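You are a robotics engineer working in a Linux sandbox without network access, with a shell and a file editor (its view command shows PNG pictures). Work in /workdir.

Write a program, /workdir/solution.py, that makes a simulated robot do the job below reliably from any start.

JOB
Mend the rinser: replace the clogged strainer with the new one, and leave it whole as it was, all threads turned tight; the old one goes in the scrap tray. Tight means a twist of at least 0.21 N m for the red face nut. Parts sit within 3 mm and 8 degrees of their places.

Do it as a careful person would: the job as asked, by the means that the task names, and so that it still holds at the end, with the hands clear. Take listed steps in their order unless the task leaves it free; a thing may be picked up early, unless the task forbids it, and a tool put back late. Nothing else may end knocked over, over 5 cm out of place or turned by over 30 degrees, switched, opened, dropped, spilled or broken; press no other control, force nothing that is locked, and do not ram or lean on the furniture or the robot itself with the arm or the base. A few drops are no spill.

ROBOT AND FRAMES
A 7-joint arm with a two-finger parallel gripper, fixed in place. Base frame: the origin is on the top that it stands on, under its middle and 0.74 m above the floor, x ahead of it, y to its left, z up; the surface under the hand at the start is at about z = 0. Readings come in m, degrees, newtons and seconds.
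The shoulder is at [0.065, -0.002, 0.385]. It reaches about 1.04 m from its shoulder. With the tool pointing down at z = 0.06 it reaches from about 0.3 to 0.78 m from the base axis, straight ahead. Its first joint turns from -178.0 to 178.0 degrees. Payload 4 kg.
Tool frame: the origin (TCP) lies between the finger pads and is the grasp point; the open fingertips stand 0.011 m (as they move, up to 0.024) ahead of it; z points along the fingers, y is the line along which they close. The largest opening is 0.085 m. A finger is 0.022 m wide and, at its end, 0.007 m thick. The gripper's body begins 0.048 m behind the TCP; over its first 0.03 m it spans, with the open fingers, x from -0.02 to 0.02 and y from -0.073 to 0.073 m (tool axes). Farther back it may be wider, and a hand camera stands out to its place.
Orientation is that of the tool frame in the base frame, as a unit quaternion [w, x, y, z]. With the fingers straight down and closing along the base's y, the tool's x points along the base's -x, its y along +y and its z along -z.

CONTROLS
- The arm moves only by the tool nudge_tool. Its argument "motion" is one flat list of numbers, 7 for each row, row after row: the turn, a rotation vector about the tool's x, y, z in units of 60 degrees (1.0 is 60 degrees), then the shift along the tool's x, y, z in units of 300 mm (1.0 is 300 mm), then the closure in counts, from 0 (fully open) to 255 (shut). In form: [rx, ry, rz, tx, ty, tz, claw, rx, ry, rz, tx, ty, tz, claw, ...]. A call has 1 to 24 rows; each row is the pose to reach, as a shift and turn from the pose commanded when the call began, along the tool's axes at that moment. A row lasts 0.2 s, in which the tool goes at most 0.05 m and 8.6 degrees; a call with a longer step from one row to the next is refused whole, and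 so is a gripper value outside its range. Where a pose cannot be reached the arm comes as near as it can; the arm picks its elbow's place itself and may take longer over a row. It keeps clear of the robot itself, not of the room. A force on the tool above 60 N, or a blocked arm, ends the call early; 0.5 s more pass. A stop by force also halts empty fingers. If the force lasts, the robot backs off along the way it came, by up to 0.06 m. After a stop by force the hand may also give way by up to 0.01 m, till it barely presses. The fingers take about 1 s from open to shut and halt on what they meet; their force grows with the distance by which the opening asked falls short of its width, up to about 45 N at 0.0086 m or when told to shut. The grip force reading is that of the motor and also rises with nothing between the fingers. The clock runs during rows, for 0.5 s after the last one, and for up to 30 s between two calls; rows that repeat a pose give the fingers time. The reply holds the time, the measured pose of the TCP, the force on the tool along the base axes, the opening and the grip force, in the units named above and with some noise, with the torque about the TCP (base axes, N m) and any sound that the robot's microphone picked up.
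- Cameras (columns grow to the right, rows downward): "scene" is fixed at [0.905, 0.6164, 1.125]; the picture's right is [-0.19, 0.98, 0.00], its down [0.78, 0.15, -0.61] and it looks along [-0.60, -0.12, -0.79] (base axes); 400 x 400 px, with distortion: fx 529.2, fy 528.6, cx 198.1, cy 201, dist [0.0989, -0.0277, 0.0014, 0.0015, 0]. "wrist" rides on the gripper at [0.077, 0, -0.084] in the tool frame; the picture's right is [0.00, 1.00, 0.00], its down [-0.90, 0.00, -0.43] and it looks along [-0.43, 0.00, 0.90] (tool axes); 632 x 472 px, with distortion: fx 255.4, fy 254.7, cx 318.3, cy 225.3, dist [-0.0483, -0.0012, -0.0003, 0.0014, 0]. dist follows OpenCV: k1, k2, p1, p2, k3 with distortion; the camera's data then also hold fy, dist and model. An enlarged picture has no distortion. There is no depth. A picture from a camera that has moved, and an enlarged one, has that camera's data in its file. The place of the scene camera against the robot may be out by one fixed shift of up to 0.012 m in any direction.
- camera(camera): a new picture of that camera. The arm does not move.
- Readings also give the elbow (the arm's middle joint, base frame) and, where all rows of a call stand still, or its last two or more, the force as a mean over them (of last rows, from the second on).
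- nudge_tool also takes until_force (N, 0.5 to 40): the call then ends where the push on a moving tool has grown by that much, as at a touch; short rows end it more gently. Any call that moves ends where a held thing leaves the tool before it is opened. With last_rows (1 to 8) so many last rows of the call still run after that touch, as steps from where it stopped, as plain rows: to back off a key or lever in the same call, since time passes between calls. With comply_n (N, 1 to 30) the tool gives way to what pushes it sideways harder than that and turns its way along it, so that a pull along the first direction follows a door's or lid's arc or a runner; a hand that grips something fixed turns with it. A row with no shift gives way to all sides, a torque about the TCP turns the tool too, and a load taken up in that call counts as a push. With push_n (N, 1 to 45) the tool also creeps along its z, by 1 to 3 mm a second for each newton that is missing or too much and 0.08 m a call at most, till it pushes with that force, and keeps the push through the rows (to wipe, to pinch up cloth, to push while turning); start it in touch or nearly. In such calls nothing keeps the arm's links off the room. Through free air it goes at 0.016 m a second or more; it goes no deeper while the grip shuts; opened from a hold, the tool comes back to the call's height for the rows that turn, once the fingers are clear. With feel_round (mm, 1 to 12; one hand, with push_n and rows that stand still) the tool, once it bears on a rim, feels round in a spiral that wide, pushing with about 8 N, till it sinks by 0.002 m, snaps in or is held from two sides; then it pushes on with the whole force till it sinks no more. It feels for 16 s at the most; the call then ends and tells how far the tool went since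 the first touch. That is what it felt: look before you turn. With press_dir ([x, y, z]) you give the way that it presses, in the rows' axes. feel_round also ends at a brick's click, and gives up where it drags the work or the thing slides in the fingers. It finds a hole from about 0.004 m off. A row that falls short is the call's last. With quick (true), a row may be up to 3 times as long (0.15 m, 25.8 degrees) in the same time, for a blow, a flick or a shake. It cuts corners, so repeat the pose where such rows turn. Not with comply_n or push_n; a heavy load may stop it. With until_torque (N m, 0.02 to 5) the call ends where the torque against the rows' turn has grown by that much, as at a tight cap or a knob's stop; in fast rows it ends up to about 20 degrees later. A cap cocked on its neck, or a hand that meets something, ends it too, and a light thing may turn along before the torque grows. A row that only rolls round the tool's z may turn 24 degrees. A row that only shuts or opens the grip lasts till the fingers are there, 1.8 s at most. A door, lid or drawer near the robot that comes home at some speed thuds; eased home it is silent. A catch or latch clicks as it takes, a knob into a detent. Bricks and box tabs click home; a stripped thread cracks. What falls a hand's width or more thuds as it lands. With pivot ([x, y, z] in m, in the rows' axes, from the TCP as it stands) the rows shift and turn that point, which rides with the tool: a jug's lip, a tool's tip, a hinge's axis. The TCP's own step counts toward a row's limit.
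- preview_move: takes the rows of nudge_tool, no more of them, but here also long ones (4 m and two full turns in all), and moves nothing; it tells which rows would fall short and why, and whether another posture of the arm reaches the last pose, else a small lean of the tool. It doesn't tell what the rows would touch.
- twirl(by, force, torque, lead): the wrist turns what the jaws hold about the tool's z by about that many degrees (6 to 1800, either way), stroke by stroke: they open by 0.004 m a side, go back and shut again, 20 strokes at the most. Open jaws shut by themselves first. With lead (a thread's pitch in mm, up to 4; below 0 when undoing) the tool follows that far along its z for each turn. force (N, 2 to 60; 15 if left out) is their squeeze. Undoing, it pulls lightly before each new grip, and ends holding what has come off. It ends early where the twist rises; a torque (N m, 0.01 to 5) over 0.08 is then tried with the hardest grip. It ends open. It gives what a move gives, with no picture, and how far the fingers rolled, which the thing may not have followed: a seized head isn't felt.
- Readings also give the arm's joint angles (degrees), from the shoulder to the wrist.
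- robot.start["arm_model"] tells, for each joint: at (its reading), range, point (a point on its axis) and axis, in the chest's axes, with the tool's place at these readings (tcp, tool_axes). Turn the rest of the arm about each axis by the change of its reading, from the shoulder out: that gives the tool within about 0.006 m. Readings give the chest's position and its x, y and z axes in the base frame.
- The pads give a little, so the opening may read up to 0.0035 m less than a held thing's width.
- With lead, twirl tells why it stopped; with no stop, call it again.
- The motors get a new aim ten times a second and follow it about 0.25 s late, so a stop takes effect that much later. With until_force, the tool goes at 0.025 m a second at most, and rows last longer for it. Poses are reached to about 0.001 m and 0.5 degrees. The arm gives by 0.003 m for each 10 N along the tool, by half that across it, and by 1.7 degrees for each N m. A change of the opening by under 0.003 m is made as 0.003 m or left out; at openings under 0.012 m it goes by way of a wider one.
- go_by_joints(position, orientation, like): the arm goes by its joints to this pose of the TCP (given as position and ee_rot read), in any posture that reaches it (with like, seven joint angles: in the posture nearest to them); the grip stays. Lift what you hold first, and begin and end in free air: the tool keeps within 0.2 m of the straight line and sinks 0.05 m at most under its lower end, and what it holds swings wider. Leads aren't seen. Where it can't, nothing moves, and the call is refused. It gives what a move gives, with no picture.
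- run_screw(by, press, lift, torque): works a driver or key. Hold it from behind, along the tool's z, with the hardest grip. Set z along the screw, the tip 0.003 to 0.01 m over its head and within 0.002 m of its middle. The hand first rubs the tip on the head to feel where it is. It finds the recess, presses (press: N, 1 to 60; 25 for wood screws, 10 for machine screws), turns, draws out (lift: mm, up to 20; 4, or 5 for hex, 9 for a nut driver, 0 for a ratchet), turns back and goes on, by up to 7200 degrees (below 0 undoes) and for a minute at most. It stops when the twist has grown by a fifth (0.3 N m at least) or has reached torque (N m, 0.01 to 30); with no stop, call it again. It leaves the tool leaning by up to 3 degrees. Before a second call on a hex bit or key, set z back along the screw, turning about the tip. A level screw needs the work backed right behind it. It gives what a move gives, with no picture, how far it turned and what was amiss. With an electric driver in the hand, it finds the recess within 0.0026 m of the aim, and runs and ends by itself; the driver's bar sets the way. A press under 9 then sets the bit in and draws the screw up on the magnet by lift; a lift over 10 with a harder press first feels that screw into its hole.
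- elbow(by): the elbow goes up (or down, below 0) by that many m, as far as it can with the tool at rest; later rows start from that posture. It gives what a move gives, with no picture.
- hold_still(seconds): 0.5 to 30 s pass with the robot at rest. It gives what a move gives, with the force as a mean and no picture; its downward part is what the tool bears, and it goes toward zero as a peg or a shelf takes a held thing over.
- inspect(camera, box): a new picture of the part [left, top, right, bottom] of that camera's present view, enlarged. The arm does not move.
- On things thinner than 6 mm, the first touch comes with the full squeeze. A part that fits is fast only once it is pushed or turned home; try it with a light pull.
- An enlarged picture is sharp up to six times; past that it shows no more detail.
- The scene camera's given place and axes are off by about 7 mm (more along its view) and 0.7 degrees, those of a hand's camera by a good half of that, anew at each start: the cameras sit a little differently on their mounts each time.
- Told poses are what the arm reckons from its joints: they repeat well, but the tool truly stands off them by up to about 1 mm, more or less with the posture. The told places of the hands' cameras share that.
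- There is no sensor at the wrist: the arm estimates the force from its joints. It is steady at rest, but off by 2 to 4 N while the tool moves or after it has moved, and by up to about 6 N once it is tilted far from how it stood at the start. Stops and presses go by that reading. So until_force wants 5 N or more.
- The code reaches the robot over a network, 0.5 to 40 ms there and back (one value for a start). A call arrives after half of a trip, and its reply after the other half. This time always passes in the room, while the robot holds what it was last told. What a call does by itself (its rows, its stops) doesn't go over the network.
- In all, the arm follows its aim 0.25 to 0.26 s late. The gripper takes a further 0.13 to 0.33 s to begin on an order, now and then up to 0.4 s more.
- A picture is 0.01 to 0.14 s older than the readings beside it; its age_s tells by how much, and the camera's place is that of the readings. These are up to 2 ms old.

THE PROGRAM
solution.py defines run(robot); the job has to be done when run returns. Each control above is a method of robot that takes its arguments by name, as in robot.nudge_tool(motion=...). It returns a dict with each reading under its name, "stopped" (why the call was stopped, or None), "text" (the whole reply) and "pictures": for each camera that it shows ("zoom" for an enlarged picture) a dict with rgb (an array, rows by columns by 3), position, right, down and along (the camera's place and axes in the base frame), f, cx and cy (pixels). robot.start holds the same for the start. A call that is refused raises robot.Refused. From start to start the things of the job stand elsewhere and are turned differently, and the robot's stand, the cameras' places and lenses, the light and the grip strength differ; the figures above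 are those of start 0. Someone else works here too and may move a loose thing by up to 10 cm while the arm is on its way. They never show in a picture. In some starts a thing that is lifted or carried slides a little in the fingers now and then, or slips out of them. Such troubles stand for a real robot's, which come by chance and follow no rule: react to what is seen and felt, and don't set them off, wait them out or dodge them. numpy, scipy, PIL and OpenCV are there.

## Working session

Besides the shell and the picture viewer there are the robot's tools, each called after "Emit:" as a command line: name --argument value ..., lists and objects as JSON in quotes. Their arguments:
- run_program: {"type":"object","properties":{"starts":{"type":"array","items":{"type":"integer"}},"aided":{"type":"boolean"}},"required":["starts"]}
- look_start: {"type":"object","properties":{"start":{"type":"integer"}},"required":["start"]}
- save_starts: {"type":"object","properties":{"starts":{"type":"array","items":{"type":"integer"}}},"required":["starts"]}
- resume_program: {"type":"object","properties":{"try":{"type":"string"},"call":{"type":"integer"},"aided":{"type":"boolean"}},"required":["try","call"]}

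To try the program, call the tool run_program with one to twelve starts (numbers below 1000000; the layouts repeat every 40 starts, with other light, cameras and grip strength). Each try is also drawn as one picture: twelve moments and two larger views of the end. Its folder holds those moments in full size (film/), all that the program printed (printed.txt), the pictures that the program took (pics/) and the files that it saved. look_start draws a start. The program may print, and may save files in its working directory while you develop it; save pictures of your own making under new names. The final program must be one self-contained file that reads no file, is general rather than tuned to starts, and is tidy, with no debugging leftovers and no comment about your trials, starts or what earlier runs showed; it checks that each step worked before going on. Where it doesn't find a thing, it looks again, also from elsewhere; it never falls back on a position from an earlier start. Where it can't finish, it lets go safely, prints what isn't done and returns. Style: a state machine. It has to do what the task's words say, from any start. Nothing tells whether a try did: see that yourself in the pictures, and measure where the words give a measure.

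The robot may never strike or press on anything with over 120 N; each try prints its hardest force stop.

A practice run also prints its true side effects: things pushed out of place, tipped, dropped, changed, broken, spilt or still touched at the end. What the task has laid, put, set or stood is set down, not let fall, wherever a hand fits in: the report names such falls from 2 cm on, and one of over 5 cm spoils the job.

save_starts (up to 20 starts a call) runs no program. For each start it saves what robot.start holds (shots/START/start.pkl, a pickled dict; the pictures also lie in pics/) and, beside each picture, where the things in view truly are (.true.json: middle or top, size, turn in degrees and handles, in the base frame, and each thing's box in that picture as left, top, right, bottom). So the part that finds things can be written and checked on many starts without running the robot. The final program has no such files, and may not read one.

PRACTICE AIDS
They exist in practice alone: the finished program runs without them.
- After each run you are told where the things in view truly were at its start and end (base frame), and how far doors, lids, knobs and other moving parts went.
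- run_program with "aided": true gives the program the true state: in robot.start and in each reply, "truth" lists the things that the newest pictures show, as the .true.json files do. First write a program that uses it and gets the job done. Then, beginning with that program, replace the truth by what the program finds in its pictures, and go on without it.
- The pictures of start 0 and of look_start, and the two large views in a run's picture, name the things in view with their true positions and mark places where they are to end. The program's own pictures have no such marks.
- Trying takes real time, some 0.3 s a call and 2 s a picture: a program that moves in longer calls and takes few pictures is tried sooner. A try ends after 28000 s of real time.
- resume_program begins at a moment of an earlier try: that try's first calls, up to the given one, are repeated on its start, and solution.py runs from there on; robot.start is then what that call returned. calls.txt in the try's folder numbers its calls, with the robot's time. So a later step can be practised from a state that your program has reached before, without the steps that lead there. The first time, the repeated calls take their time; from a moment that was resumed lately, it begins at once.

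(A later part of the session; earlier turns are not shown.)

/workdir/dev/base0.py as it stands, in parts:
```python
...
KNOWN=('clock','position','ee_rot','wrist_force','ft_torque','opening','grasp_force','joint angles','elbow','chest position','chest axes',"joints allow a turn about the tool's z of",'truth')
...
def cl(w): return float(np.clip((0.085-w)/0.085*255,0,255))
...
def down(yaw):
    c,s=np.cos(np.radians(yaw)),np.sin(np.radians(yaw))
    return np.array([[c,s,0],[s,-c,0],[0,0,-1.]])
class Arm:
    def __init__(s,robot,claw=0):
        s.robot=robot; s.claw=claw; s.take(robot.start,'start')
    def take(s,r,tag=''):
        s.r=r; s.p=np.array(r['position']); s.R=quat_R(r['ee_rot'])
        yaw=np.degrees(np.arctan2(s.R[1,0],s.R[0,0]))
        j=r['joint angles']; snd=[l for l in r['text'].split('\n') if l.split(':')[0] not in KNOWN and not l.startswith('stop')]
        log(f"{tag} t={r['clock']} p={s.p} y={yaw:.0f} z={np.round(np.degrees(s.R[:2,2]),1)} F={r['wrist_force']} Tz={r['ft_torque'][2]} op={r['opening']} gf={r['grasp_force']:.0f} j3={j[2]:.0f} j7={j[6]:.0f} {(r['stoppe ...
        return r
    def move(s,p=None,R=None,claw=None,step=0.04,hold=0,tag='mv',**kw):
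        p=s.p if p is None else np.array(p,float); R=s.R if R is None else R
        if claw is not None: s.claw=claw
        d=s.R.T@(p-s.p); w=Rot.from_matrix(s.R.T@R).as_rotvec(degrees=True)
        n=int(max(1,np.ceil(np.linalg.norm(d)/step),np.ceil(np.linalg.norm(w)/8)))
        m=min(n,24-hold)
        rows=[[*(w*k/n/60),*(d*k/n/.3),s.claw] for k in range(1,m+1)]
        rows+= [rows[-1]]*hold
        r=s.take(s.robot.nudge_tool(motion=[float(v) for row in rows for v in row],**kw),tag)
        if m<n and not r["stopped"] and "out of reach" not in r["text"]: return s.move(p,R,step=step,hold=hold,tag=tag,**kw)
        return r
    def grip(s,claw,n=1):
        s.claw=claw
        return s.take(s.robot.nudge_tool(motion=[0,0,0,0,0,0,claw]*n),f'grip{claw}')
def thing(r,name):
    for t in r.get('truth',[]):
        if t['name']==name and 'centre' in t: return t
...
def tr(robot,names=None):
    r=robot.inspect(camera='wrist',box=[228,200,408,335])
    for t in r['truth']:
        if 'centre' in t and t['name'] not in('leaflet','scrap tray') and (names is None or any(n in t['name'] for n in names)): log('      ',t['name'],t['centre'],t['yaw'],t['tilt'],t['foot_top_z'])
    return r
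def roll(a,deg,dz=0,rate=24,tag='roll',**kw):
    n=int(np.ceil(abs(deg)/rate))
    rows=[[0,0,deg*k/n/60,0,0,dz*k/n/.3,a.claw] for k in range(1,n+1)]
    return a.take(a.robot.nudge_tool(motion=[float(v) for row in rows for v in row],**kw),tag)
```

```bash
cd /workdir; for d in $(ls -d runs/* | tail -3); do echo $d; head -12 $d/log.txt | cut -c1-330; done
```

```text
runs/008_start1
start t=0.0 p=[-0.0248  0.4247  0.4264] y=180 z=[0. 0.] F=[0.0, 0.0, 0.0] Tz=0.0 op=0.0851 gf=0 j3=-6 j7=77  
[0.04, 0, 0] every row is in reach
[-0.04, 0, 0] would fall short: row 1 (row 1: the arm would meet the robot's body; short by 0.03 m and 0.0 degrees; another posture of the arm reaches the last pose)
[0, 0.04, 0] would fall short: row 1 (row 1: the arm would meet the robot's body; short by 0.038 m and 0.0 degrees; another posture of the arm reaches the last pose)
[0, -0.04, 0] every row is in reach
[0, 0, 0.04] would fall short: row 1 (row 1: the arm would meet the robot's body; short by 0.027 m and 0.0 degrees; another posture of the arm reaches the last pose)
[0, 0, -0.04] every row is in reach
{'stopped': None, 'every row is in reach': '', 'truth': [{'name': 'new strainer', 'centre': [0.3, 0.753, 0.007], 'size': [0.034, 0.034, 0.014], 'yaw': -69.0, 'tilt': 0, 'foot_top_z': [0.0, 0.014]}, {'name': 'blue bumper ring', 'centre': [0.184, 0.665, 0.116], 'size': [0.058, 0.058, 0.021], 'yaw': 45.0, 'tilt': 0, 'foot_top_z': [
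gbj t=4.3 p=[0.1844 0.665  0.2593] y=169 z=[-0.1 -0.1] F=[0.8, 1.0, -1.1] Tz=0.17 op=0.0851 gf=0 j3=16 j7=95  
[83.7, 59.9, 16.3, 35.6, -14.2, 85.7, 95.1]
runs/008_start26
start t=0.0 p=[-0.0979  0.3632  0.3939] y=180 z=[0. 0.] F=[0.0, 0.0, 0.0] Tz=0.0 op=0.0853 gf=0 j3=-40 j7=55  
[0.04, 0, 0] every row is in reach
[-0.04, 0, 0] every row is in reach
[0, 0.04, 0] every row is in reach
[0, -0.04, 0] every row is in reach
[0, 0, 0.04] every row is in reach
[0, 0, -0.04] every row is in reach
{'stopped': None, 'every row is in reach': '', 'truth': [{'name': 'new strainer', 'centre': [0.382, 0.635, 0.007], 'size': [0.034, 0.034, 0.014], 'yaw': 113.0, 'tilt': 0, 'foot_top_z': [0.0, 0.014]}, {'name': 'blue bumper ring', 'centre': [0.254, 0.665, 0.116], 'size': [0.058, 0.058, 0.021], 'yaw': 45.0, 'tilt': 0, 'foot_top_z':
gbj t=5.0 p=[0.2542 0.665  0.2596] y=164 z=[0. 0.] F=[-0.5, -0.8, -0.7] Tz=0.05 op=0.0853 gf=0 j3=13 j7=93  
[76.2, 64.1, 13.1, 26.0, -11.8, 90.6, 93.2]
runs/008_start29
start t=0.0 p=[-0.1162  0.4444  0.3293] y=180 z=[-0.  -0.1] F=[0.0, 0.0, 0.0] Tz=0.0 op=0.0852 gf=0 j3=-23 j7=58  
[0.04, 0, 0] every row is in reach
[-0.04, 0, 0] every row is in reach
[0, 0.04, 0] every row is in reach
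[0, -0.04, 0] every row is in reach
[0, 0, 0.04] every row is in reach
[0, 0, -0.04] every row is in reach
{'stopped': None, 'every row is in reach': '', 'truth': [{'name': 'new strainer', 'centre': [0.319, 0.522, 0.007], 'size': [0.034, 0.034, 0.014], 'yaw': 163.0, 'tilt': 0, 'foot_top_z': [0.0, 0.014]}, {'name': 'blue bumper ring', 'centre': [0.254, 0.594, 0.116], 'size': [0.058, 0.058, 0.021], 'yaw': 45.0, 'tilt': 0, 'foot_top_z':
gbj t=2.6 p=[0.2542 0.5942 0.2597] y=162 z=[-0.3 -0.2] F=[-0.7, 0.6, -0.6] Tz=0.05 op=0.0852 gf=0 j3=2 j7=91  
[72.6, 50.3, 2.1, 55.3, -1.9, 74.7, 91.4]
```

```bash
cd /workdir
cat >> dev/base0.py <<'E'
def gbj(a,p,R,j7):
    az=np.degrees(np.arctan2(p[1],p[0]-.06)); q=Rot.from_matrix(R).as_quat()[[3,0,1,2]]
    return a.take(a.robot.go_by_joints(position=[float(v) for v in p],orientation=[float(v) for v in q],like=[az,50,0,60,0,70,j7]),'gbj')
E
cat dev/base0.py > solution.py; cat >> solution.py <<'E'
def run(robot):
    a=Arm(robot)
    c=np.array(thing(robot.start,'red face nut')['centre'])[:2]
    az=np.degrees(np.arctan2(c[1],c[0]-.06))
    gbj(a,[*c,0.22],down(az-135),-135)
    a.move([*c,0.1635],down(az-135),claw=cl(.042),hold=1)
    a.move([*c,0.1635],down(az-135))
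    z=.1635
    for i in range(10):
        a.grip(255)
        roll(a,-270,-0.00125*.75); z+=.00125*.75
        if i>=5:
            z0=a.p[2]
            a.move([*c,z+.003],a.R,step=.001,hold=3,tag='pull')
            tr(robot,['nut'])
            if a.p[2]-z0>.002 and a.r['wrist_force'][2]>-3: break
            a.move([*c,z],a.R)
        a.grip(cl(.038))
        roll(a,270)
        a.move([*c,z],down(az-135))
E
```

```text
(no output)
```

Emit:
run_program --starts '[1]' --aided true

```text
start 1: the program crashed; ended at 0 s after 1 calls; force stops 0; side effects: none; picture: runs/009_start1/film.png
truly, at the start (base frame, m): new strainer middle [0.3, 0.753, 0.007], turned -69.0 degrees; blue bumper ring middle [0.184, 0.665, 0.116], turned 45.0 degrees; white spray face middle [0.184, 0.665, 0.129], turned 45.0 degrees; red face nut middle [0.184, 0.665, 0.144], turned 45.0 degrees; scrap tray top [-0.007, 0.46, 0.004], turned 45.0 degrees; scrap tray middle [-0.007, 0.46, 0.013], turned 45.0 degrees
truly, at the end (base frame, m): new strainer middle [0.3, 0.753, 0.007], turned -69.0 degrees; blue bumper ring middle [0.184, 0.665, 0.116], turned 45.0 degrees; white spray face middle [0.184, 0.665, 0.129], turned 45.0 degrees; red face nut middle [0.184, 0.665, 0.144], turned 45.0 degrees; scrap tray top [-0.007, 0.46, 0.004], turned 45.0 degrees; scrap tray middle [-0.007, 0.46, 0.013], turned 45.0 degrees
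Traceback (most recent call last):
  File "solution.py", line 57, in run
    gbj(a,[*c,0.22],down(az-135),-135)
    ~~~^^^^^^^^^^^^^^^^^^^^^^^^^^^^^^^
  File "solution.py", line 52, in gbj
    return a.take(a.robot.go_by_joints(position=[float(v) for v in p],orientation=[float(v) for v in q],like=[az,50,0,60,0,70,j7]),'gbj')
                  ~~~~~~~~~~~~~~~~~~~~^^^^^^^^^^^^^^^^^^^^^^^^^^^^^^^^^^^^^^^^^^^^^^^^^^^^^^^^^^^^^^^^^^^^^^^^^^^^^^^^^^^^^^^^^^^^
Refused: it found no way there; nothing moved
```

```bash
cd /workdir; d=$(ls -d runs/* | tail -1); echo $d; head -70 $d/log.txt | cut -c1-150
```

```text
runs/009_start1
start t=0.0 p=[-0.0248  0.4247  0.4264] y=180 z=[0. 0.] F=[0.0, 0.0, 0.0] Tz=0.0 op=0.0851 gf=0 j3=-6 j7=77  
```

```bash
cd /workdir
cat dev/base0.py > solution.py; cat >> solution.py <<'E'
def run(robot):
    a=Arm(robot)
    c=np.array(thing(robot.start,'red face nut')['centre'])[:2]
    az=np.degrees(np.arctan2(c[1],c[0]-.06))
    gbj(a,[*c,0.22],down(az+90),90)
    roll(a,210)
    a.move([*c,0.1635],down(az-120),claw=cl(.042),hold=1)
    a.move([*c,0.1635],down(az-120))
    z=.1635
    for i in range(11):
        a.grip(255)
        roll(a,-240,-0.00125*2/3); z+=.00125*2/3
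        if i>=6:
            z0=a.p[2]
            a.move([*c,z+.003],a.R,step=.001,hold=3,tag='pull')
            tr(robot,['nut'])
            if a.p[2]-z0>.002 and a.r['wrist_force'][2]>-3: break
            a.move([*c,z],a.R)
        a.grip(cl(.038))
        roll(a,240)
        a.move([*c,z],down(az-120))
E
```

```text
(no output)
```

Emit:
run_program --starts '[1]' --aided true

```text
start 1: the program ran to its end; ended at 148 s after 70 calls; force stops 0; side effects: valve thumb nut is still touched; picture: runs/010_start1/film.png
truly, at the start (base frame, m): new strainer middle [0.3, 0.753, 0.007], turned -69.0 degrees; blue bumper ring middle [0.184, 0.665, 0.116], turned 45.0 degrees; white spray face middle [0.184, 0.665, 0.129], turned 45.0 degrees; red face nut middle [0.184, 0.665, 0.144], turned 45.0 degrees; scrap tray top [-0.007, 0.46, 0.004], turned 45.0 degrees; scrap tray middle [-0.007, 0.46, 0.013], turned 45.0 degrees
truly, at the end (base frame, m): new strainer middle [0.3, 0.753, 0.007], turned -69.0 degrees; blue bumper ring middle [0.184, 0.665, 0.116], turned 45.0 degrees; white spray face middle [0.184, 0.665, 0.13], turned 45.0 degrees; red face nut middle [0.183, 0.665, 0.155], turned 158.0 degrees; scrap tray top [-0.007, 0.46, 0.004], turned 45.0 degrees; leaflet middle [0.042, 0.838, 0.133], turned 48.0 degrees; scrap tray middle [-0.007, 0.46, 0.013], turned 45.0 degrees
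```

```bash
cd /workdir; d=$(ls -d runs/* | tail -1); echo $d; head -70 $d/log.txt | cut -c1-130
```

```text
runs/010_start1
start t=0.0 p=[-0.0248  0.4247  0.4264] y=180 z=[0. 0.] F=[0.0, 0.0, 0.0] Tz=0.0 op=0.0851 gf=0 j3=-6 j7=77  
gbj t=3.6 p=[0.1845 0.6646 0.2199] y=170 z=[ 0.1 -0.1] F=[1.1, 0.6, -0.8] Tz=0.03 op=0.0851 gf=0 j3=1 j7=91  
roll t=7.7 p=[0.1842 0.6649 0.2199] y=-41 z=[ 0.1 -0.1] F=[2.3, 1.3, -0.7] Tz=0.01 op=0.0851 gf=0 j3=60 j7=-101  
mv t=9.3 p=[0.1832 0.6653 0.1632] y=-41 z=[-0.  -0.1] F=[1.4, 1.6, -0.6] Tz=-0.1 op=0.042 gf=0 j3=58 j7=-99  
mv t=10.0 p=[0.1841 0.6653 0.1633] y=-40 z=[-0.2  0.4] F=[1.1, 1.3, -0.6] Tz=-0.11 op=0.042 gf=0 j3=58 j7=-98  
grip255 t=11.8 p=[0.1837 0.6646 0.1637] y=-40 z=[-0.2  0.4] F=[-1.6, -0.7, 0.3] Tz=-0.01 op=0.0279 gf=38 j3=58 j7=-98  ['mean forc
roll t=16.0 p=[0.1841 0.6647 0.1647] y=-160 z=[0.1 0. ] F=[-0.9, 2.4, -1.1] Tz=-0.02 op=0.0276 gf=38 j3=-50 j7=102  
grip141.0 t=17.1 p=[0.1842 0.6646 0.1647] y=-160 z=[0.  0.6] F=[1.1, 2.2, -1.9] Tz=0.02 op=0.0376 gf=0 j3=-50 j7=102  ['mean force
roll t=21.4 p=[0.184  0.6652 0.165 ] y=-40 z=[-0.2  0.4] F=[1.5, 0.8, 0.7] Tz=-0.04 op=0.0376 gf=0 j3=47 j7=-102  
mv t=22.1 p=[0.1843 0.6645 0.1636] y=-40 z=[-0.  -0.1] F=[1.3, 2.3, 1.5] Tz=-0.02 op=0.0376 gf=0 j3=47 j7=-102  
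grip255 t=23.4 p=[0.1839 0.6642 0.1636] y=-40 z=[ 0.4 -0. ] F=[1.1, 0.8, 1.5] Tz=-0.01 op=0.0279 gf=38 j3=47 j7=-102  ['mean force
roll t=27.6 p=[0.1837 0.6645 0.1646] y=-160 z=[0.2 0. ] F=[-1.6, -0.4, -1.1] Tz=0.15 op=0.0276 gf=38 j3=-49 j7=102  
grip141.0 t=28.7 p=[0.1844 0.6648 0.165 ] y=-160 z=[ 0.2 -0.1] F=[1.5, 1.1, -2.2] Tz=0.16 op=0.0376 gf=0 j3=-49 j7=102  ['mean for
roll t=33.0 p=[0.184  0.6642 0.1644] y=-41 z=[ 0.1 -0.1] F=[2.2, 1.5, -1.0] Tz=-0.05 op=0.0376 gf=0 j3=47 j7=-102  
mv t=33.8 p=[0.1847 0.6654 0.1658] y=-40 z=[ 0.  -0.3] F=[1.2, 2.5, -1.8] Tz=-0.08 op=0.0376 gf=0 j3=47 j7=-103  
grip255 t=35.0 p=[0.1838 0.6645 0.1655] y=-40 z=[-0.  -0.4] F=[0.2, -0.7, -0.6] Tz=-0.02 op=0.0276 gf=38 j3=47 j7=-102  ['mean for
roll t=39.3 p=[0.1839 0.6645 0.1665] y=-160 z=[0.1 0. ] F=[-0.9, -3.7, -1.0] Tz=0.0 op=0.0276 gf=38 j3=-49 j7=102  
grip141.0 t=41.0 p=[0.1839 0.6645 0.1666] y=-160 z=[0.1 0.1] F=[1.3, 1.4, -1.5] Tz=-0.05 op=0.0376 gf=0 j3=-49 j7=102  ['mean forc
roll t=45.4 p=[0.1845 0.6653 0.1661] y=-40 z=[0.2 0.2] F=[0.9, 1.3, -1.2] Tz=0.06 op=0.0376 gf=0 j3=49 j7=-101  
mv t=46.1 p=[0.1833 0.665  0.1662] y=-40 z=[0.2 0.2] F=[1.2, 1.6, -1.3] Tz=0.04 op=0.0376 gf=0 j3=49 j7=-101  
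grip255 t=47.4 p=[0.1835 0.6649 0.1659] y=-40 z=[ 0.  -0.3] F=[0.5, -1.5, 0.2] Tz=-0.09 op=0.0276 gf=38 j3=49 j7=-102  ['mean forc
roll t=51.7 p=[0.1842 0.6647 0.1665] y=-160 z=[ 0.1 -0.1] F=[-1.0, -3.9, -0.7] Tz=-0.02 op=0.0276 gf=38 j3=-53 j7=101  
grip141.0 t=53.6 p=[0.1844 0.6648 0.1666] y=-160 z=[0.1 0. ] F=[0.1, 1.6, -0.5] Tz=0.0 op=0.0384 gf=0 j3=-53 j7=102  ['mean force:
roll t=58.0 p=[0.1834 0.6652 0.167 ] y=-40 z=[-0.  -0.1] F=[0.3, 1.2, -0.9] Tz=-0.11 op=0.0384 gf=0 j3=47 j7=-102  
mv t=58.8 p=[0.1839 0.6651 0.1671] y=-40 z=[-0.  -0.1] F=[0.5, 1.2, -0.9] Tz=-0.15 op=0.0384 gf=0 j3=47 j7=-102  
grip255 t=60.1 p=[0.1837 0.6647 0.1672] y=-40 z=[-0.2 -0.2] F=[-0.4, -0.4, -0.2] Tz=-0.12 op=0.0276 gf=38 j3=47 j7=-102  ['mean fo
roll t=64.3 p=[0.184  0.6645 0.168 ] y=-161 z=[0.1 0.2] F=[-0.9, -1.6, -0.8] Tz=0.05 op=0.0276 gf=38 j3=-49 j7=102  
grip141.0 t=65.4 p=[0.1847 0.665  0.168 ] y=-161 z=[ 0.1 -0.3] F=[0.9, 1.2, 0.3] Tz=0.05 op=0.0376 gf=0 j3=-49 j7=102  ['mean forc
roll t=69.8 p=[0.1842 0.6649 0.1665] y=-41 z=[-0.1  0. ] F=[1.5, 1.0, -1.5] Tz=-0.03 op=0.0376 gf=0 j3=49 j7=-102  
mv t=70.5 p=[0.1841 0.665  0.1684] y=-41 z=[-0.2  0.1] F=[0.9, 1.4, -2.0] Tz=-0.13 op=0.0376 gf=0 j3=49 j7=-102  
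grip255 t=71.8 p=[0.1839 0.6648 0.1684] y=-40 z=[-0.2  0.1] F=[-0.8, 0.6, -1.1] Tz=-0.11 op=0.0276 gf=38 j3=49 j7=-101  ['mean for
roll t=76.0 p=[0.184  0.6647 0.1694] y=-160 z=[-0.1 -0.1] F=[0.1, -0.5, -0.3] Tz=0.01 op=0.0276 gf=38 j3=-52 j7=102  
grip141.0 t=77.2 p=[0.184  0.6648 0.1694] y=-160 z=[ 0.  -0.1] F=[0.9, 0.2, -0.6] Tz=-0.01 op=0.0384 gf=0 j3=-52 j7=102  ['mean fo
roll t=81.4 p=[0.184  0.6655 0.1696] y=-41 z=[0.  0.1] F=[0.9, 0.3, -0.5] Tz=-0.02 op=0.0384 gf=0 j3=48 j7=-102  
mv t=82.5 p=[0.1843 0.6645 0.168 ] y=-40 z=[ 0.2 -0.4] F=[1.5, 0.6, -0.3] Tz=-0.04 op=0.0384 gf=0 j3=47 j7=-102  
grip255 t=83.8 p=[0.1843 0.6644 0.1692] y=-40 z=[ 0.1 -0.5] F=[0.8, -0.5, 0.0] Tz=-0.05 op=0.0276 gf=37 j3=47 j7=-102  ['mean forc
roll t=88.1 p=[0.1836 0.6645 0.17  ] y=-160 z=[0. 0.] F=[-0.9, 0.7, 3.3] Tz=-0.08 op=0.0276 gf=38 j3=-49 j7=103  
pull t=89.8 p=[0.1837 0.6644 0.17  ] y=-160 z=[-0.   0.2] F=[-0.9, 1.4, -1.0] Tz=-0.06 op=0.0276 gf=38 j3=-49 j7=103  ['mean force
       red face nut [0.184, 0.665, 0.15] -77.0 0 [0.142, 0.159]
mv t=90.5 p=[0.1837 0.6645 0.17  ] y=-160 z=[-0.2  0.2] F=[-1.1, -2.2, 0.8] Tz=-0.07 op=0.0276 gf=37 j3=-49 j7=103  
grip141.0 t=91.8 p=[0.1854 0.6659 0.1708] y=-160 z=[-0.1 -0.4] F=[1.9, 0.7, -0.3] Tz=0.23 op=0.0384 gf=0 j3=-49 j7=103  ['mean for
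roll t=96.2 p=[0.185  0.6656 0.1703] y=-40 z=[-0.  -0.4] F=[1.1, 0.5, -0.2] Tz=0.0 op=0.0384 gf=0 j3=49 j7=-102  
mv t=97.0 p=[0.1839 0.6655 0.1707] y=-41 z=[-0.1  0.3] F=[0.9, 0.0, -0.1] Tz=-0.04 op=0.0384 gf=0 j3=49 j7=-102  
grip255 t=98.3 p=[0.1835 0.6648 0.1698] y=-41 z=[-0.3  0.1] F=[0.6, -1.9, 0.9] Tz=-0.09 op=0.0276 gf=38 j3=49 j7=-102  ['mean forc
roll t=102.5 p=[0.1842 0.6647 0.1703] y=-160 z=[ 0.4 -0.1] F=[1.7, 2.3, -2.1] Tz=0.04 op=0.0276 gf=38 j3=-53 j7=101  
pull t=104.2 p=[0.1842 0.6648 0.1703] y=-160 z=[ 0.4 -0.1] F=[3.4, 0.3, -8.0] Tz=0.02 op=0.0276 gf=38 j3=-52 j7=101  ['mean force:
       red face nut [0.184, 0.665, 0.151] 162.0 0 [0.143, 0.16]
mv t=104.9 p=[0.1842 0.6647 0.1703] y=-160 z=[0.3 0.1] F=[3.4, 0.1, -7.5] Tz=0.02 op=0.0276 gf=38 j3=-52 j7=101  
grip141.0 t=106.5 p=[0.1841 0.6649 0.1705] y=-160 z=[ 0.5 -0. ] F=[0.9, -0.2, -2.3] Tz=0.01 op=0.0384 gf=0 j3=-52 j7=101  ['mean f
roll t=110.7 p=[0.1828 0.6659 0.1741] y=-41 z=[0.2 0.2] F=[-0.5, 1.5, -0.8] Tz=-0.1 op=0.0384 gf=0 j3=48 j7=-102  
mv t=111.4 p=[0.1845 0.6643 0.1693] y=-40 z=[0.  0.1] F=[-0.2, 0.6, -0.8] Tz=-0.03 op=0.0384 gf=0 j3=47 j7=-102  
grip255 t=112.5 p=[0.1847 0.664  0.1703] y=-40 z=[-0.4 -0.1] F=[-1.5, -1.3, -1.7] Tz=0.05 op=0.0276 gf=38 j3=47 j7=-102  ['mean fo
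roll t=116.7 p=[0.1833 0.6642 0.171 ] y=-160 z=[-0.3 -0.1] F=[-1.4, 0.6, -0.8] Tz=0.0 op=0.0276 gf=37 j3=-49 j7=103  
pull t=118.7 p=[0.1833 0.6642 0.171 ] y=-160 z=[-0.5  0. ] F=[-0.8, -1.3, -2.4] Tz=0.02 op=0.0276 gf=38 j3=-49 j7=103  ['mean forc
       red face nut [0.184, 0.665, 0.152] 42.0 0 [0.143, 0.16]
mv t=119.4 p=[0.1834 0.6643 0.171 ] y=-160 z=[-0.5 -0.1] F=[-1.8, -1.8, -3.3] Tz=0.06 op=0.0276 gf=37 j3=-49 j7=103  
grip141.0 t=120.9 p=[0.1835 0.6642 0.1709] y=-160 z=[-0.6  0. ] F=[1.7, 2.5, -1.5] Tz=0.03 op=0.0384 gf=0 j3=-49 j7=103  ['mean fo
roll t=125.2 p=[0.1859 0.6658 0.1729] y=-41 z=[-0.1  0. ] F=[1.4, 1.1, 0.7] Tz=-0.02 op=0.0384 gf=0 j3=49 j7=-102  
mv t=125.9 p=[0.184  0.6656 0.172 ] y=-40 z=[-0.1  0. ] F=[2.4, 1.0, 1.0] Tz=-0.03 op=0.0384 gf=0 j3=49 j7=-102  
grip255 t=127.2 p=[0.1834 0.6651 0.172 ] y=-40 z=[-0.1 -0.1] F=[1.1, -1.4, 1.5] Tz=-0.05 op=0.0276 gf=38 j3=49 j7=-102  ['mean for
roll t=131.5 p=[0.1847 0.6653 0.1729] y=-160 z=[0. 0.] F=[0.5, 0.3, -0.6] Tz=-0.16 op=0.0276 gf=38 j3=-53 j7=102  
pull t=133.2 p=[0.1838 0.6647 0.1744] y=-160 z=[0. 0.] F=[2.3, 1.2, 0.1] Tz=-0.09 op=0.0276 gf=38 j3=-53 j7=101  ['mean force: [2.
       red face nut [0.183, 0.665, 0.154] -78.0 0 [0.146, 0.163]
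mv t=133.9 p=[0.1841 0.6652 0.1723] y=-160 z=[ 0.  -0.1] F=[3.4, -1.2, 1.6] Tz=0.0 op=0.0276 gf=38 j3=-53 j7=102  
grip141.0 t=135.1 p=[0.1833 0.6651 0.1712] y=-160 z=[-0.1 -0.1] F=[2.0, 0.7, 1.1] Tz=0.01 op=0.0384 gf=0 j3=-53 j7=101  ['mean for
roll t=139.3 p=[0.1838 0.6651 0.1719] y=-40 z=[-0.1 -0.1] F=[1.8, 1.0, -0.2] Tz=-0.04 op=0.0384 gf=0 j3=48 j7=-102  
mv t=140.0 p=[0.1838 0.6651 0.1717] y=-40 z=[-0.1  0. ] F=[1.8, 1.1, -0.3] Tz=-0.03 op=0.0384 gf=0 j3=47 j7=-102  
grip255 t=141.3 p=[0.1833 0.6655 0.1724] y=-40 z=[ 0.1 -0. ] F=[-0.7, 0.3, 1.2] Tz=-0.04 op=0.0272 gf=38 j3=48 j7=-102  ['mean for
roll t=145.7 p=[0.1845 0.6651 0.1722] y=-160 z=[-0.1 -0.1] F=[3.0, 0.9, -0.3] Tz=0.09 op=0.0272 gf=38 j3=-49 j7=103  
pull t=147.6 p=[0.1841 0.6652 0.1753] y=-160 z=[ 0.2 -0.1] F=[3.8, 1.3, -1.9] Tz=-0.01 op=0.0272 gf=38 j3=-49 j7=102  ['mean force
```

```bash
cd /workdir
python3 - <<'E'
s=open('dev/base0.py').read()
s=s.replace("s.robot=robot; s.claw=claw; s.take(robot.start,'start')","s.robot=robot; s.claw=claw; s.take(robot.start,'start'); s.sync()\n    def sync(s): s.cp=s.p.copy(); s.cR=s.R.copy()")
a=s.index("    def move("); b=s.index("    def grip(")
s=s[:a]+'''    def move(s,p=None,R=None,claw=None,step=0.04,hold=0,tag='mv',**kw):
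        p=s.cp if p is None else np.array(p,float); R=s.cR if R is None else R
        if claw is not None: s.claw=claw
        d=s.cR.T@(p-s.cp); w=Rot.from_matrix(s.cR.T@R).as_rotvec(degrees=True)
        n=int(min(24-hold,max(1,np.ceil(np.linalg.norm(d)/step),np.ceil(np.linalg.norm(w)/8))))
        rows=[[*(w*k/n/60),*(d*k/n/.3),s.claw] for k in range(1,n+1)]
        rows+= [rows[-1]]*hold
        r=s.take(s.robot.nudge_tool(motion=[float(v) for row in rows for v in row],**kw),tag)
        if r['stopped'] or 'out of reach' in r['text'] or 'push_n' in kw: s.sync()
        else: s.cp=p.copy(); s.cR=R.copy()
        return r
'''+s[b:]
s=s.replace("    return a.take(a.robot.nudge_tool(motion=[float(v) for row in rows for v in row],**kw),tag)\n","""    r=a.take(a.robot.nudge_tool(motion=[float(v) for row in rows for v in row],**kw),tag)
    if r['stopped'] or 'out of reach' in r['text'] or 'push_n' in kw: a.sync()
    else: a.cp=a.cp+a.cR[:,2]*dz; a.cR=a.cR@Rot.from_rotvec([0,0,deg],degrees=True).as_matrix()
    return r
""")
s=s.replace("    return a.take(a.robot.go_by_joints(","    a.cp=np.array(p,float); a.cR=R\n    return a.take(a.robot.go_by_joints(")
s=s.replace("if l.split(':')[0] not in KNOWN and not l.startswith('stop')","if l.split(':')[0] not in KNOWN and not l.startswith(('stop','mean force'))")
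open('dev/base0.py','w').write(s)
E
cat dev/base0.py > solution.py; cat >> solution.py <<'E'
def run(robot):
    a=Arm(robot,255)
    c=np.array([0.1839,0.6649]); az=79.4
    ex=np.array([.707,.707]); ey=np.array([-.707,.707])
    pn=c-.08*ex-.14*ey; pr=c-.0*ex-.2*ey; tray=np.array([.02,.45]); new=np.array([.3,.753])
    a.move([*c,.21],step=.01)
    R=down(az); gbj(a,[*c,.21],R,0)
    def put(xy,zt,w,R=R):
        a.move([*xy,.2],R); a.move([*xy,zt+.012],R); a.move([*xy,zt-.006],R,step=.002,until_force=5,tag='touch'); a.grip(cl(w+.016)); tr(robot); a.move([*xy,.2],R)
    put(pn,.027,.028)
    a.move([*c,.2],R,claw=0); a.move([*c,.1275],R,hold=2); tr(robot); a.grip(255); tr(robot)
    a.move([*c,.2],R,step=.01,hold=2); tr(robot)
    put(pr,.0225,.058)
    a.move([*pr,.0444],R,claw=cl(.062)); a.grip(255); a.move([*pr,.06],R,step=.005); tr(robot)
    a.take(robot.hold_still(seconds=10),'hold'); tr(robot)
    a.move([*pr,.04],R,step=.002,until_force=5,tag='touch'); a.grip(cl(.062)); tr(robot); a.move([*pr,.2],R)
    a.move([*c,.2],R,claw=cl(.054)); a.move([*c,.130],R,hold=2); a.grip(255); a.move([*c,.2],R,step=.01)
    old=c+.05*ex-.1*ey
    put(old,.025,.034)
    a.move([*old,.025],R); a.grip(255); a.move([*old,.2],R); a.move([*c,.2],R); a.move([*c,.18],R,hold=2); tr(robot)
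    a.move([*c,.122],R,step=.003,until_force=8,tag='insert'); tr(robot); a.grip(cl(.05)); a.move([*c,.2],R,claw=0); tr(robot)
    a.move([*pr,.2],R); a.move([*pr,.0225],R,hold=2); a.grip(255); a.move([*pr,.2],R); a.move([*c,.2],R); a.move([*c,.18],R,hold=2); tr(robot)
    a.move([*c,.12],R,step=.003,until_force=8,tag='insert'); tr(robot); a.grip(0); a.move([*c,.2],R); tr(robot)
    R=down(az+90)
    a.move([*pn,.2],R,claw=cl(.048)); a.move([*pn,.027],R,hold=2); a.grip(255); a.move([*pn,.2],R); a.move([*c,.2],R); a.move([*c,.185],R,hold=2); tr(robot)
    a.move([*c,.16],R,step=.002,until_force=6,tag='insert'); tr(robot)
E
```

```text
(no output)
```

Emit:
resume_program --try "runs/010_start1" --call 70 --aided true

```text
start 1: the program ran to its end; ended at 256 s after 73 calls; force stops 0; side effects: valve thumb nut is still touched; picture: runs/011_start1/film.png
truly, at the start (base frame, m): new strainer middle [0.3, 0.753, 0.007], turned -69.0 degrees; blue bumper ring middle [0.184, 0.665, 0.116], turned 45.0 degrees; white spray face middle [0.184, 0.665, 0.129], turned 45.0 degrees; red face nut middle [0.184, 0.665, 0.144], turned 45.0 degrees; scrap tray top [-0.007, 0.46, 0.004], turned 45.0 degrees; scrap tray middle [-0.007, 0.46, 0.013], turned 45.0 degrees
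truly, at the end (base frame, m): new strainer middle [0.3, 0.753, 0.007], turned -69.0 degrees; blue bumper ring middle [0.183, 0.665, 0.116], turned 44.0 degrees; white spray face middle [0.183, 0.665, 0.13], turned 44.0 degrees; red face nut middle [0.184, 0.665, 0.152], turned 37.0 degrees; scrap tray top [-0.007, 0.46, 0.004], turned 45.0 degrees; leaflet middle [0.042, 0.838, 0.133], turned 48.0 degrees; scrap tray middle [-0.007, 0.46, 0.013], turned 45.0 degrees
```

```bash
cd /workdir; d=$(ls -d runs/* | tail -1); echo $d; head -150 $d/log.txt | grep -v "new strainer" | grep -v '^mv' | sed 's/ j3=.*j7=[-0-9]*//' | cut -c1-150 | uniq
```

```text
runs/011_start1
start t=147.6 p=[0.184  0.6652 0.1752] y=-160 z=[ 0.2 -0.1] F=[3.8, 1.4, -1.8] Tz=0.0 op=0.0272 gf=38  ['3.44 times; it has an f, cx and cy of its own
gbj t=154.5 p=[0.1836 0.6644 0.2107] y=79 z=[0.  0.2] F=[0.0, 0.6, -1.3] Tz=0.03 op=0.0272 gf=38  
touch t=159.7 p=[0.2261 0.5091 0.0288] y=79 z=[0.1 0.1] F=[0.8, 0.5, 0.1] Tz=0.17 op=0.0272 gf=38 stopped in row 8: the force on the tool changed by a
grip123.00000000000001 t=160.8 p=[0.2261 0.5091 0.0287] y=79 z=[0.1 0.1] F=[0.8, 0.5, 0.0] Tz=0.16 op=0.0445 gf=0  
       blue bumper ring [0.184, 0.665, 0.116] 45.0 0 [0.105, 0.126]
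       white spray face [0.184, 0.665, 0.13] 45.0 0 [0.123, 0.136]
       red face nut [0.226, 0.51, 0.009] 38.0 0 [0.0, 0.017]
       blue bumper ring [0.184, 0.665, 0.116] 45.0 0 [0.105, 0.126]
       white spray face [0.184, 0.665, 0.13] 45.0 0 [0.123, 0.136]
       red face nut [0.226, 0.51, 0.009] 38.0 0 [0.0, 0.017]
grip255 t=167.1 p=[0.1839 0.665  0.1272] y=80 z=[ 0.1 -0.1] F=[2.1, 2.0, 0.3] Tz=0.1 op=0.0568 gf=37  
       blue bumper ring [0.184, 0.665, 0.116] 45.0 0 [0.105, 0.126]
       white spray face [0.184, 0.665, 0.13] 45.0 0 [0.123, 0.136]
       red face nut [0.226, 0.51, 0.009] 38.0 0 [0.0, 0.017]
       blue bumper ring [0.184, 0.665, 0.189] 45.0 0 [0.178, 0.199]
       white spray face [0.184, 0.664, 0.203] 43.0 0 [0.196, 0.209]
       red face nut [0.226, 0.51, 0.009] 38.0 0 [0.0, 0.017]
       clogged strainer [0.184, 0.665, 0.112] 45.0 0 [0.105, 0.119]
touch t=175.1 p=[0.3254 0.5241 0.0222] y=80 z=[ 0.1 -0.1] F=[1.5, 1.1, 0.3] Tz=0.09 op=0.0568 gf=37 stopped in row 9: the force on the tool changed by
grip32.99999999999998 t=176.4 p=[0.3254 0.524  0.0221] y=80 z=[ 0.1 -0.1] F=[1.5, 1.4, -0.2] Tz=0.1 op=0.0745 gf=0  
       blue bumper ring [0.325, 0.524, 0.011] 45.0 0 [0.0, 0.021]
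       white spray face [0.326, 0.523, 0.025] 43.0 0 [0.018, 0.031]
       red face nut [0.226, 0.51, 0.009] 38.0 0 [0.0, 0.017]
grip255 t=181.5 p=[0.3249 0.5233 0.0444] y=79 z=[-0.3  0. ] F=[-0.3, 1.2, 0.1] Tz=0.12 op=0.0445 gf=36  
       blue bumper ring [0.326, 0.524, 0.026] 45.0 0 [0.015, 0.037]
       white spray face [0.325, 0.523, 0.04] 43.0 0 [0.034, 0.047]
       red face nut [0.226, 0.51, 0.009] 38.0 0 [0.0, 0.017]
hold t=193.4 p=[0.3255 0.5233 0.0603] y=79 z=[-0.3  0. ] F=[0.9, 1.1, -1.2] Tz=-0.11 op=0.0445 gf=36  
       blue bumper ring [0.326, 0.523, 0.011] 43.0 0 [0.0, 0.021]
       white spray face [0.326, 0.523, 0.04] 43.0 0 [0.034, 0.047]
       red face nut [0.226, 0.51, 0.009] 38.0 0 [0.0, 0.017]
touch t=196.1 p=[0.3262 0.5238 0.0444] y=79 z=[-0.3  0. ] F=[0.6, 1.5, 0.4] Tz=0.11 op=0.0445 gf=36 stopped in row 10: the force on the tool changed b
grip69.00000000000001 t=197.2 p=[0.3262 0.5238 0.0443] y=79 z=[-0.3  0. ] F=[0.8, 1.6, -0.4] Tz=0.09 op=0.0623 gf=0  
       blue bumper ring [0.326, 0.523, 0.011] 43.0 0 [0.0, 0.021]
       white spray face [0.326, 0.524, 0.025] 43.0 0 [0.018, 0.031]
       red face nut [0.226, 0.51, 0.009] 38.0 0 [0.0, 0.017]
grip255 t=203.3 p=[0.1831 0.664  0.1294] y=79 z=[ 0.2 -0. ] F=[1.0, 2.1, 0.3] Tz=0.14 op=0.034 gf=38  
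touch t=210.5 p=[0.289  0.6296 0.0245] y=80 z=[ 0.2 -0. ] F=[1.2, 1.3, 0.4] Tz=0.1 op=0.034 gf=38 stopped in row 9: the force on the tool changed by a
grip105.00000000000001 t=211.8 p=[0.289  0.6296 0.0244] y=79 z=[ 0.2 -0. ] F=[1.2, 1.4, 0.1] Tz=0.12 op=0.0496 gf=0  
       blue bumper ring [0.326, 0.523, 0.011] 43.0 0 [0.0, 0.021]
       white spray face [0.326, 0.524, 0.025] 43.0 0 [0.018, 0.031]
       red face nut [0.226, 0.51, 0.009] 38.0 0 [0.0, 0.017]
       clogged strainer [0.289, 0.631, 0.007] 47.0 0 [0.0, 0.014]
grip255 t=216.8 p=[0.2901 0.6292 0.0247] y=80 z=[ 0.1 -0.1] F=[0.7, 1.1, 0.2] Tz=0.14 op=0.034 gf=38  
       blue bumper ring [0.326, 0.523, 0.011] 43.0 0 [0.0, 0.021]
       white spray face [0.326, 0.524, 0.025] 43.0 0 [0.018, 0.031]
       red face nut [0.226, 0.51, 0.009] 38.0 0 [0.0, 0.017]
       clogged strainer [0.184, 0.665, 0.162] 46.0 0 [0.155, 0.169]
insert t=222.3 p=[0.184  0.6643 0.1704] y=80 z=[ 0.1 -0.1] F=[1.2, -0.5, 0.5] Tz=0.14 op=0.034 gf=38 stopped in row 6: the force on the tool changed b
       blue bumper ring [0.326, 0.523, 0.011] 43.0 0 [0.0, 0.021]
       white spray face [0.326, 0.524, 0.025] 43.0 0 [0.018, 0.031]
       red face nut [0.226, 0.51, 0.009] 38.0 0 [0.0, 0.017]
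       clogged strainer [0.184, 0.666, 0.153] 46.0 0 [0.146, 0.16]
grip105.00000000000001 t=223.4 p=[0.184  0.6643 0.1704] y=80 z=[ 0.1 -0.1] F=[1.2, -0.4, 0.7] Tz=0.14 op=0.0496 gf=0  
       blue bumper ring [0.326, 0.523, 0.011] 43.0 0 [0.0, 0.021]
       white spray face [0.326, 0.524, 0.025] 43.0 0 [0.018, 0.031]
       red face nut [0.226, 0.51, 0.009] 38.0 0 [0.0, 0.017]
       clogged strainer [0.184, 0.664, 0.112] 50.0 0 [0.105, 0.119]
grip255 t=230.2 p=[0.3242 0.5236 0.0239] y=79 z=[0.2 0.1] F=[1.2, 3.1, 2.2] Tz=0.06 op=0.0532 gf=37  
       blue bumper ring [0.183, 0.665, 0.167] 44.0 0 [0.157, 0.178]
       white spray face [0.183, 0.665, 0.181] 44.0 0 [0.175, 0.188]
       red face nut [0.226, 0.51, 0.009] 38.0 0 [0.0, 0.017]
       clogged strainer [0.184, 0.664, 0.112] 50.0 0 [0.105, 0.119]
insert t=238.8 p=[0.1837 0.6649 0.1282] y=79 z=[0.2 0.1] F=[1.8, 0.7, 1.2] Tz=0.09 op=0.0572 gf=38 stopped in row 20: the force on the tool changed by
       blue bumper ring [0.183, 0.665, 0.116] 44.0 0 [0.105, 0.126]
       white spray face [0.183, 0.665, 0.13] 44.0 0 [0.123, 0.136]
       red face nut [0.226, 0.51, 0.009] 38.0 0 [0.0, 0.017]
grip0 t=240.1 p=[0.1837 0.6649 0.1281] y=79 z=[0.2 0.1] F=[2.0, 0.9, 1.0] Tz=0.08 op=0.0851 gf=0  
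       blue bumper ring [0.183, 0.665, 0.116] 44.0 0 [0.105, 0.126]
       white spray face [0.183, 0.665, 0.13] 44.0 0 [0.123, 0.136]
       red face nut [0.226, 0.51, 0.009] 38.0 0 [0.0, 0.017]
grip255 t=247.4 p=[0.226  0.5095 0.027 ] y=169 z=[-0.2  0. ] F=[1.3, 1.1, 1.0] Tz=0.13 op=0.0272 gf=38  
       blue bumper ring [0.183, 0.665, 0.116] 44.0 0 [0.105, 0.126]
       white spray face [0.183, 0.665, 0.13] 44.0 0 [0.123, 0.136]
       red face nut [0.184, 0.665, 0.167] 37.0 0 [0.158, 0.175]
insert t=255.7 p=[0.1838 0.6646 0.1703] y=169 z=[-0.2  0. ] F=[1.0, 1.4, 1.4] Tz=0.11 op=0.0272 gf=38 stopped in row 11: the force on the tool changed
       blue bumper ring [0.183, 0.665, 0.116] 44.0 0 [0.105, 0.126]
       white spray face [0.183, 0.665, 0.13] 44.0 0 [0.123, 0.136]
       red face nut [0.184, 0.665, 0.152] 37.0 0 [0.143, 0.16]
```

```bash
cd /workdir
tail -2 runs/011_start1/calls.txt
cat dev/base0.py > solution.py; cat >> solution.py <<'E'
def run(robot):
    a=Arm(robot,255)
    c=np.array([0.1839,0.6649]); az=79.4
    z=a.p[2]+.0005
    a.move([*c,z-.0015],down(az+90),hold=1)
    for i in range(15):
        r=roll(a,180,0.000625,until_torque=0.25); tr(robot,['nut'])
        if r['stopped']: break
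        z-=.000625
        a.grip(cl(.036))
        roll(a,-180,tag='back'); a.move([*c,z],down(az+90))
        a.grip(255)
    a.take(robot.hold_still(seconds=1),'hold')
    for k in range(10):
        roll(a,5,0,rate=2.5,tag='more'); a.take(robot.hold_still(seconds=.5),'hold'); tr(robot,['nut'])
E
```

```text
142 255.7 s nudge_tool
143 255.7 s inspect
```

Emit:
resume_program --try "runs/011_start1" --call 143 --aided true

```text
start 1: the program ran to its end; ended at 352 s after 76 calls; force stops 0; side effects: valve thumb nut is still touched; picture: runs/012_start1/film.png
truly, at the start (base frame, m): new strainer middle [0.3, 0.753, 0.007], turned -69.0 degrees; blue bumper ring middle [0.184, 0.665, 0.116], turned 45.0 degrees; white spray face middle [0.184, 0.665, 0.129], turned 45.0 degrees; red face nut middle [0.184, 0.665, 0.144], turned 45.0 degrees; scrap tray top [-0.007, 0.46, 0.004], turned 45.0 degrees; scrap tray middle [-0.007, 0.46, 0.013], turned 45.0 degrees
truly, at the end (base frame, m): new strainer middle [0.3, 0.753, 0.007], turned -69.0 degrees; blue bumper ring middle [0.183, 0.665, 0.116], turned 44.0 degrees; white spray face middle [0.183, 0.665, 0.13], turned 44.0 degrees; red face nut middle [0.184, 0.665, 0.147], turned 49.0 degrees; scrap tray top [-0.007, 0.46, 0.004], turned 45.0 degrees; leaflet middle [0.042, 0.838, 0.133], turned 48.0 degrees; scrap tray middle [-0.007, 0.46, 0.013], turned 45.0 degrees
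```

```bash
cd /workdir; d=$(ls -d runs/* | tail -1); echo $d; head -150 $d/log.txt | grep -v '^mv\|^grip\|^back\|^more' | sed 's/ z=\[[^]]*\]//; s/p=\[[^ ]* *[^ ]* */z=/; s/red face nut//' | cut -c1-170 | uniq
```

```text
runs/012_start1
start t=255.7 z=0.1703] y=169 F=[1.0, 1.4, 1.4] Tz=0.11 op=0.0272 gf=38 j3=-9 j7=87  ['3.44 times; it has an f, cx and cy of its own']
roll t=260.0 z=0.1695] y=-10 F=[-1.4, -1.4, 2.1] Tz=0.11 op=0.0272 gf=38 j3=54 j7=-70  
        [0.184, 0.665, 0.151] -144.0 0 [0.143, 0.16]
roll t=270.2 z=0.1696] y=-11 F=[0.4, -0.5, -0.9] Tz=0.09 op=0.0272 gf=37 j3=47 j7=-73  
        [0.184, 0.665, 0.151] 36.0 0 [0.142, 0.159]
roll t=282.0 z=0.1686] y=-10 F=[-1.3, -3.0, 0.5] Tz=0.02 op=0.0272 gf=38 j3=47 j7=-72  
        [0.184, 0.665, 0.15] -144.0 0 [0.142, 0.159]
roll t=293.4 z=0.1683] y=-11 F=[-1.0, -1.8, 0.3] Tz=-0.02 op=0.0272 gf=38 j3=47 j7=-73  
        [0.184, 0.665, 0.149] 35.0 0 [0.141, 0.158]
roll t=302.8 z=0.1683] y=-11 F=[-1.7, -2.2, 0.8] Tz=0.12 op=0.0272 gf=37 j3=47 j7=-72  
        [0.184, 0.665, 0.149] -145.0 0 [0.14, 0.157]
roll t=312.7 z=0.1672] y=-10 F=[-1.6, -0.7, -0.5] Tz=-0.07 op=0.0272 gf=38 j3=47 j7=-72  
        [0.184, 0.665, 0.148] 35.0 0 [0.14, 0.157]
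roll t=322.1 z=0.1668] y=-11 F=[-1.8, -1.5, 0.0] Tz=-0.05 op=0.0272 gf=38 j3=47 j7=-73  
        [0.184, 0.665, 0.148] -145.0 0 [0.139, 0.156]
roll t=331.5 z=0.1662] y=54 F=[0.5, -1.5, -0.9] Tz=0.09 op=0.0272 gf=38 j3=35 j7=-12 stopped in row 6: the torque grew by the amount asked; the c 
        [0.184, 0.665, 0.147] 99.0 0 [0.139, 0.156]
hold t=333.0 z=0.1662] y=54 F=[1.0, -0.4, -0.9] Tz=0.04 op=0.0272 gf=38 j3=34 j7=-12  
hold t=334.9 z=0.1661] y=49 F=[0.5, 1.1, 0.0] Tz=0.07 op=0.0272 gf=38 j3=35 j7=-16  
        [0.184, 0.665, 0.147] 95.0 0 [0.139, 0.156]
hold t=336.8 z=0.1661] y=44 F=[0.0, 1.8, 0.8] Tz=0.09 op=0.0272 gf=37 j3=36 j7=-21  
        [0.184, 0.665, 0.147] 89.0 0 [0.139, 0.156]
hold t=338.8 z=0.1661] y=39 F=[0.3, 0.6, -0.6] Tz=0.01 op=0.0272 gf=38 j3=36 j7=-26  
        [0.184, 0.665, 0.147] 85.0 0 [0.139, 0.156]
hold t=340.7 z=0.1661] y=34 F=[0.1, 1.9, -0.2] Tz=0.03 op=0.0272 gf=38 j3=37 j7=-31  
        [0.184, 0.665, 0.147] 79.0 0 [0.139, 0.156]
hold t=342.6 z=0.1661] y=29 F=[0.3, 1.8, 0.4] Tz=0.09 op=0.0272 gf=38 j3=38 j7=-35  
        [0.184, 0.665, 0.147] 74.0 0 [0.139, 0.156]
hold t=344.6 z=0.1659] y=24 F=[0.0, 1.1, -1.1] Tz=0.07 op=0.0272 gf=38 j3=38 j7=-40  
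        [0.184, 0.665, 0.147] 69.0 0 [0.139, 0.156]
hold t=346.5 z=0.1659] y=19 F=[2.4, 0.6, -1.2] Tz=-0.1 op=0.0272 gf=38 j3=39 j7=-45  
        [0.184, 0.665, 0.147] 65.0 0 [0.139, 0.156]
hold t=348.4 z=0.1659] y=14 F=[1.2, 1.3, -1.6] Tz=-0.06 op=0.0272 gf=38 j3=40 j7=-50  
        [0.184, 0.665, 0.147] 59.0 0 [0.139, 0.156]
hold t=350.4 z=0.1659] y=9 F=[1.8, 2.2, -1.1] Tz=-0.1 op=0.0272 gf=38 j3=40 j7=-54  
        [0.184, 0.665, 0.147] 55.0 0 [0.139, 0.156]
hold t=352.3 z=0.1659] y=4 F=[0.8, 1.4, -1.0] Tz=-0.06 op=0.0272 gf=38 j3=41 j7=-59  
        [0.184, 0.665, 0.147] 49.0 0 [0.138, 0.155]
```

```bash
cd /workdir; n=$(tail -1 runs/012_start1/calls.txt | cut -d' ' -f1); echo $n
cat dev/base0.py > solution.py; cat >> solution.py <<'E'
def run(robot):
    a=Arm(robot,255)
    c=np.array([0.1839,0.6649]); az=79.4
    z=a.p[2]
    for i in range(5):
        a.grip(cl(.036))
        y=np.degrees(np.arctan2(a.cR[1,0],a.cR[0,0])); d=(az+120-y)%360
        roll(a,-d,tag='back'); a.move([*c,z],down(az+120))
        a.grip(255)
        r=roll(a,240,0.00083,until_torque=0.4)
        z-=.00083
        if r['stopped']: break
    a.take(robot.hold_still(seconds=1),'hold'); tr(robot,['nut'])
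    for k in range(14):
        roll(a,3,0,rate=1.5,tag='more'); a.take(robot.hold_still(seconds=.5),'hold'); tr(robot,['nut'])
E
```

```text
219
```

Emit:
resume_program --try "runs/012_start1" --call 219 --aided true

```text
start 1: the program ran to its end; ended at 426 s after 64 calls; force stops 0; side effects: valve thumb nut is still touched; picture: runs/013_start1/film.png
truly, at the start (base frame, m): new strainer middle [0.3, 0.753, 0.007], turned -69.0 degrees; blue bumper ring middle [0.184, 0.665, 0.116], turned 45.0 degrees; white spray face middle [0.184, 0.665, 0.129], turned 45.0 degrees; red face nut middle [0.184, 0.665, 0.144], turned 45.0 degrees; scrap tray top [-0.007, 0.46, 0.004], turned 45.0 degrees; scrap tray middle [-0.007, 0.46, 0.013], turned 45.0 degrees
truly, at the end (base frame, m): new strainer middle [0.3, 0.753, 0.007], turned -69.0 degrees; blue bumper ring middle [0.183, 0.665, 0.115], turned 44.0 degrees; white spray face middle [0.183, 0.665, 0.129], turned 44.0 degrees; red face nut middle [0.184, 0.665, 0.144], turned 3.0 degrees; scrap tray top [-0.007, 0.46, 0.004], turned 45.0 degrees; leaflet middle [0.042, 0.838, 0.133], turned 48.0 degrees; scrap tray middle [-0.007, 0.46, 0.013], turned 45.0 degrees
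```

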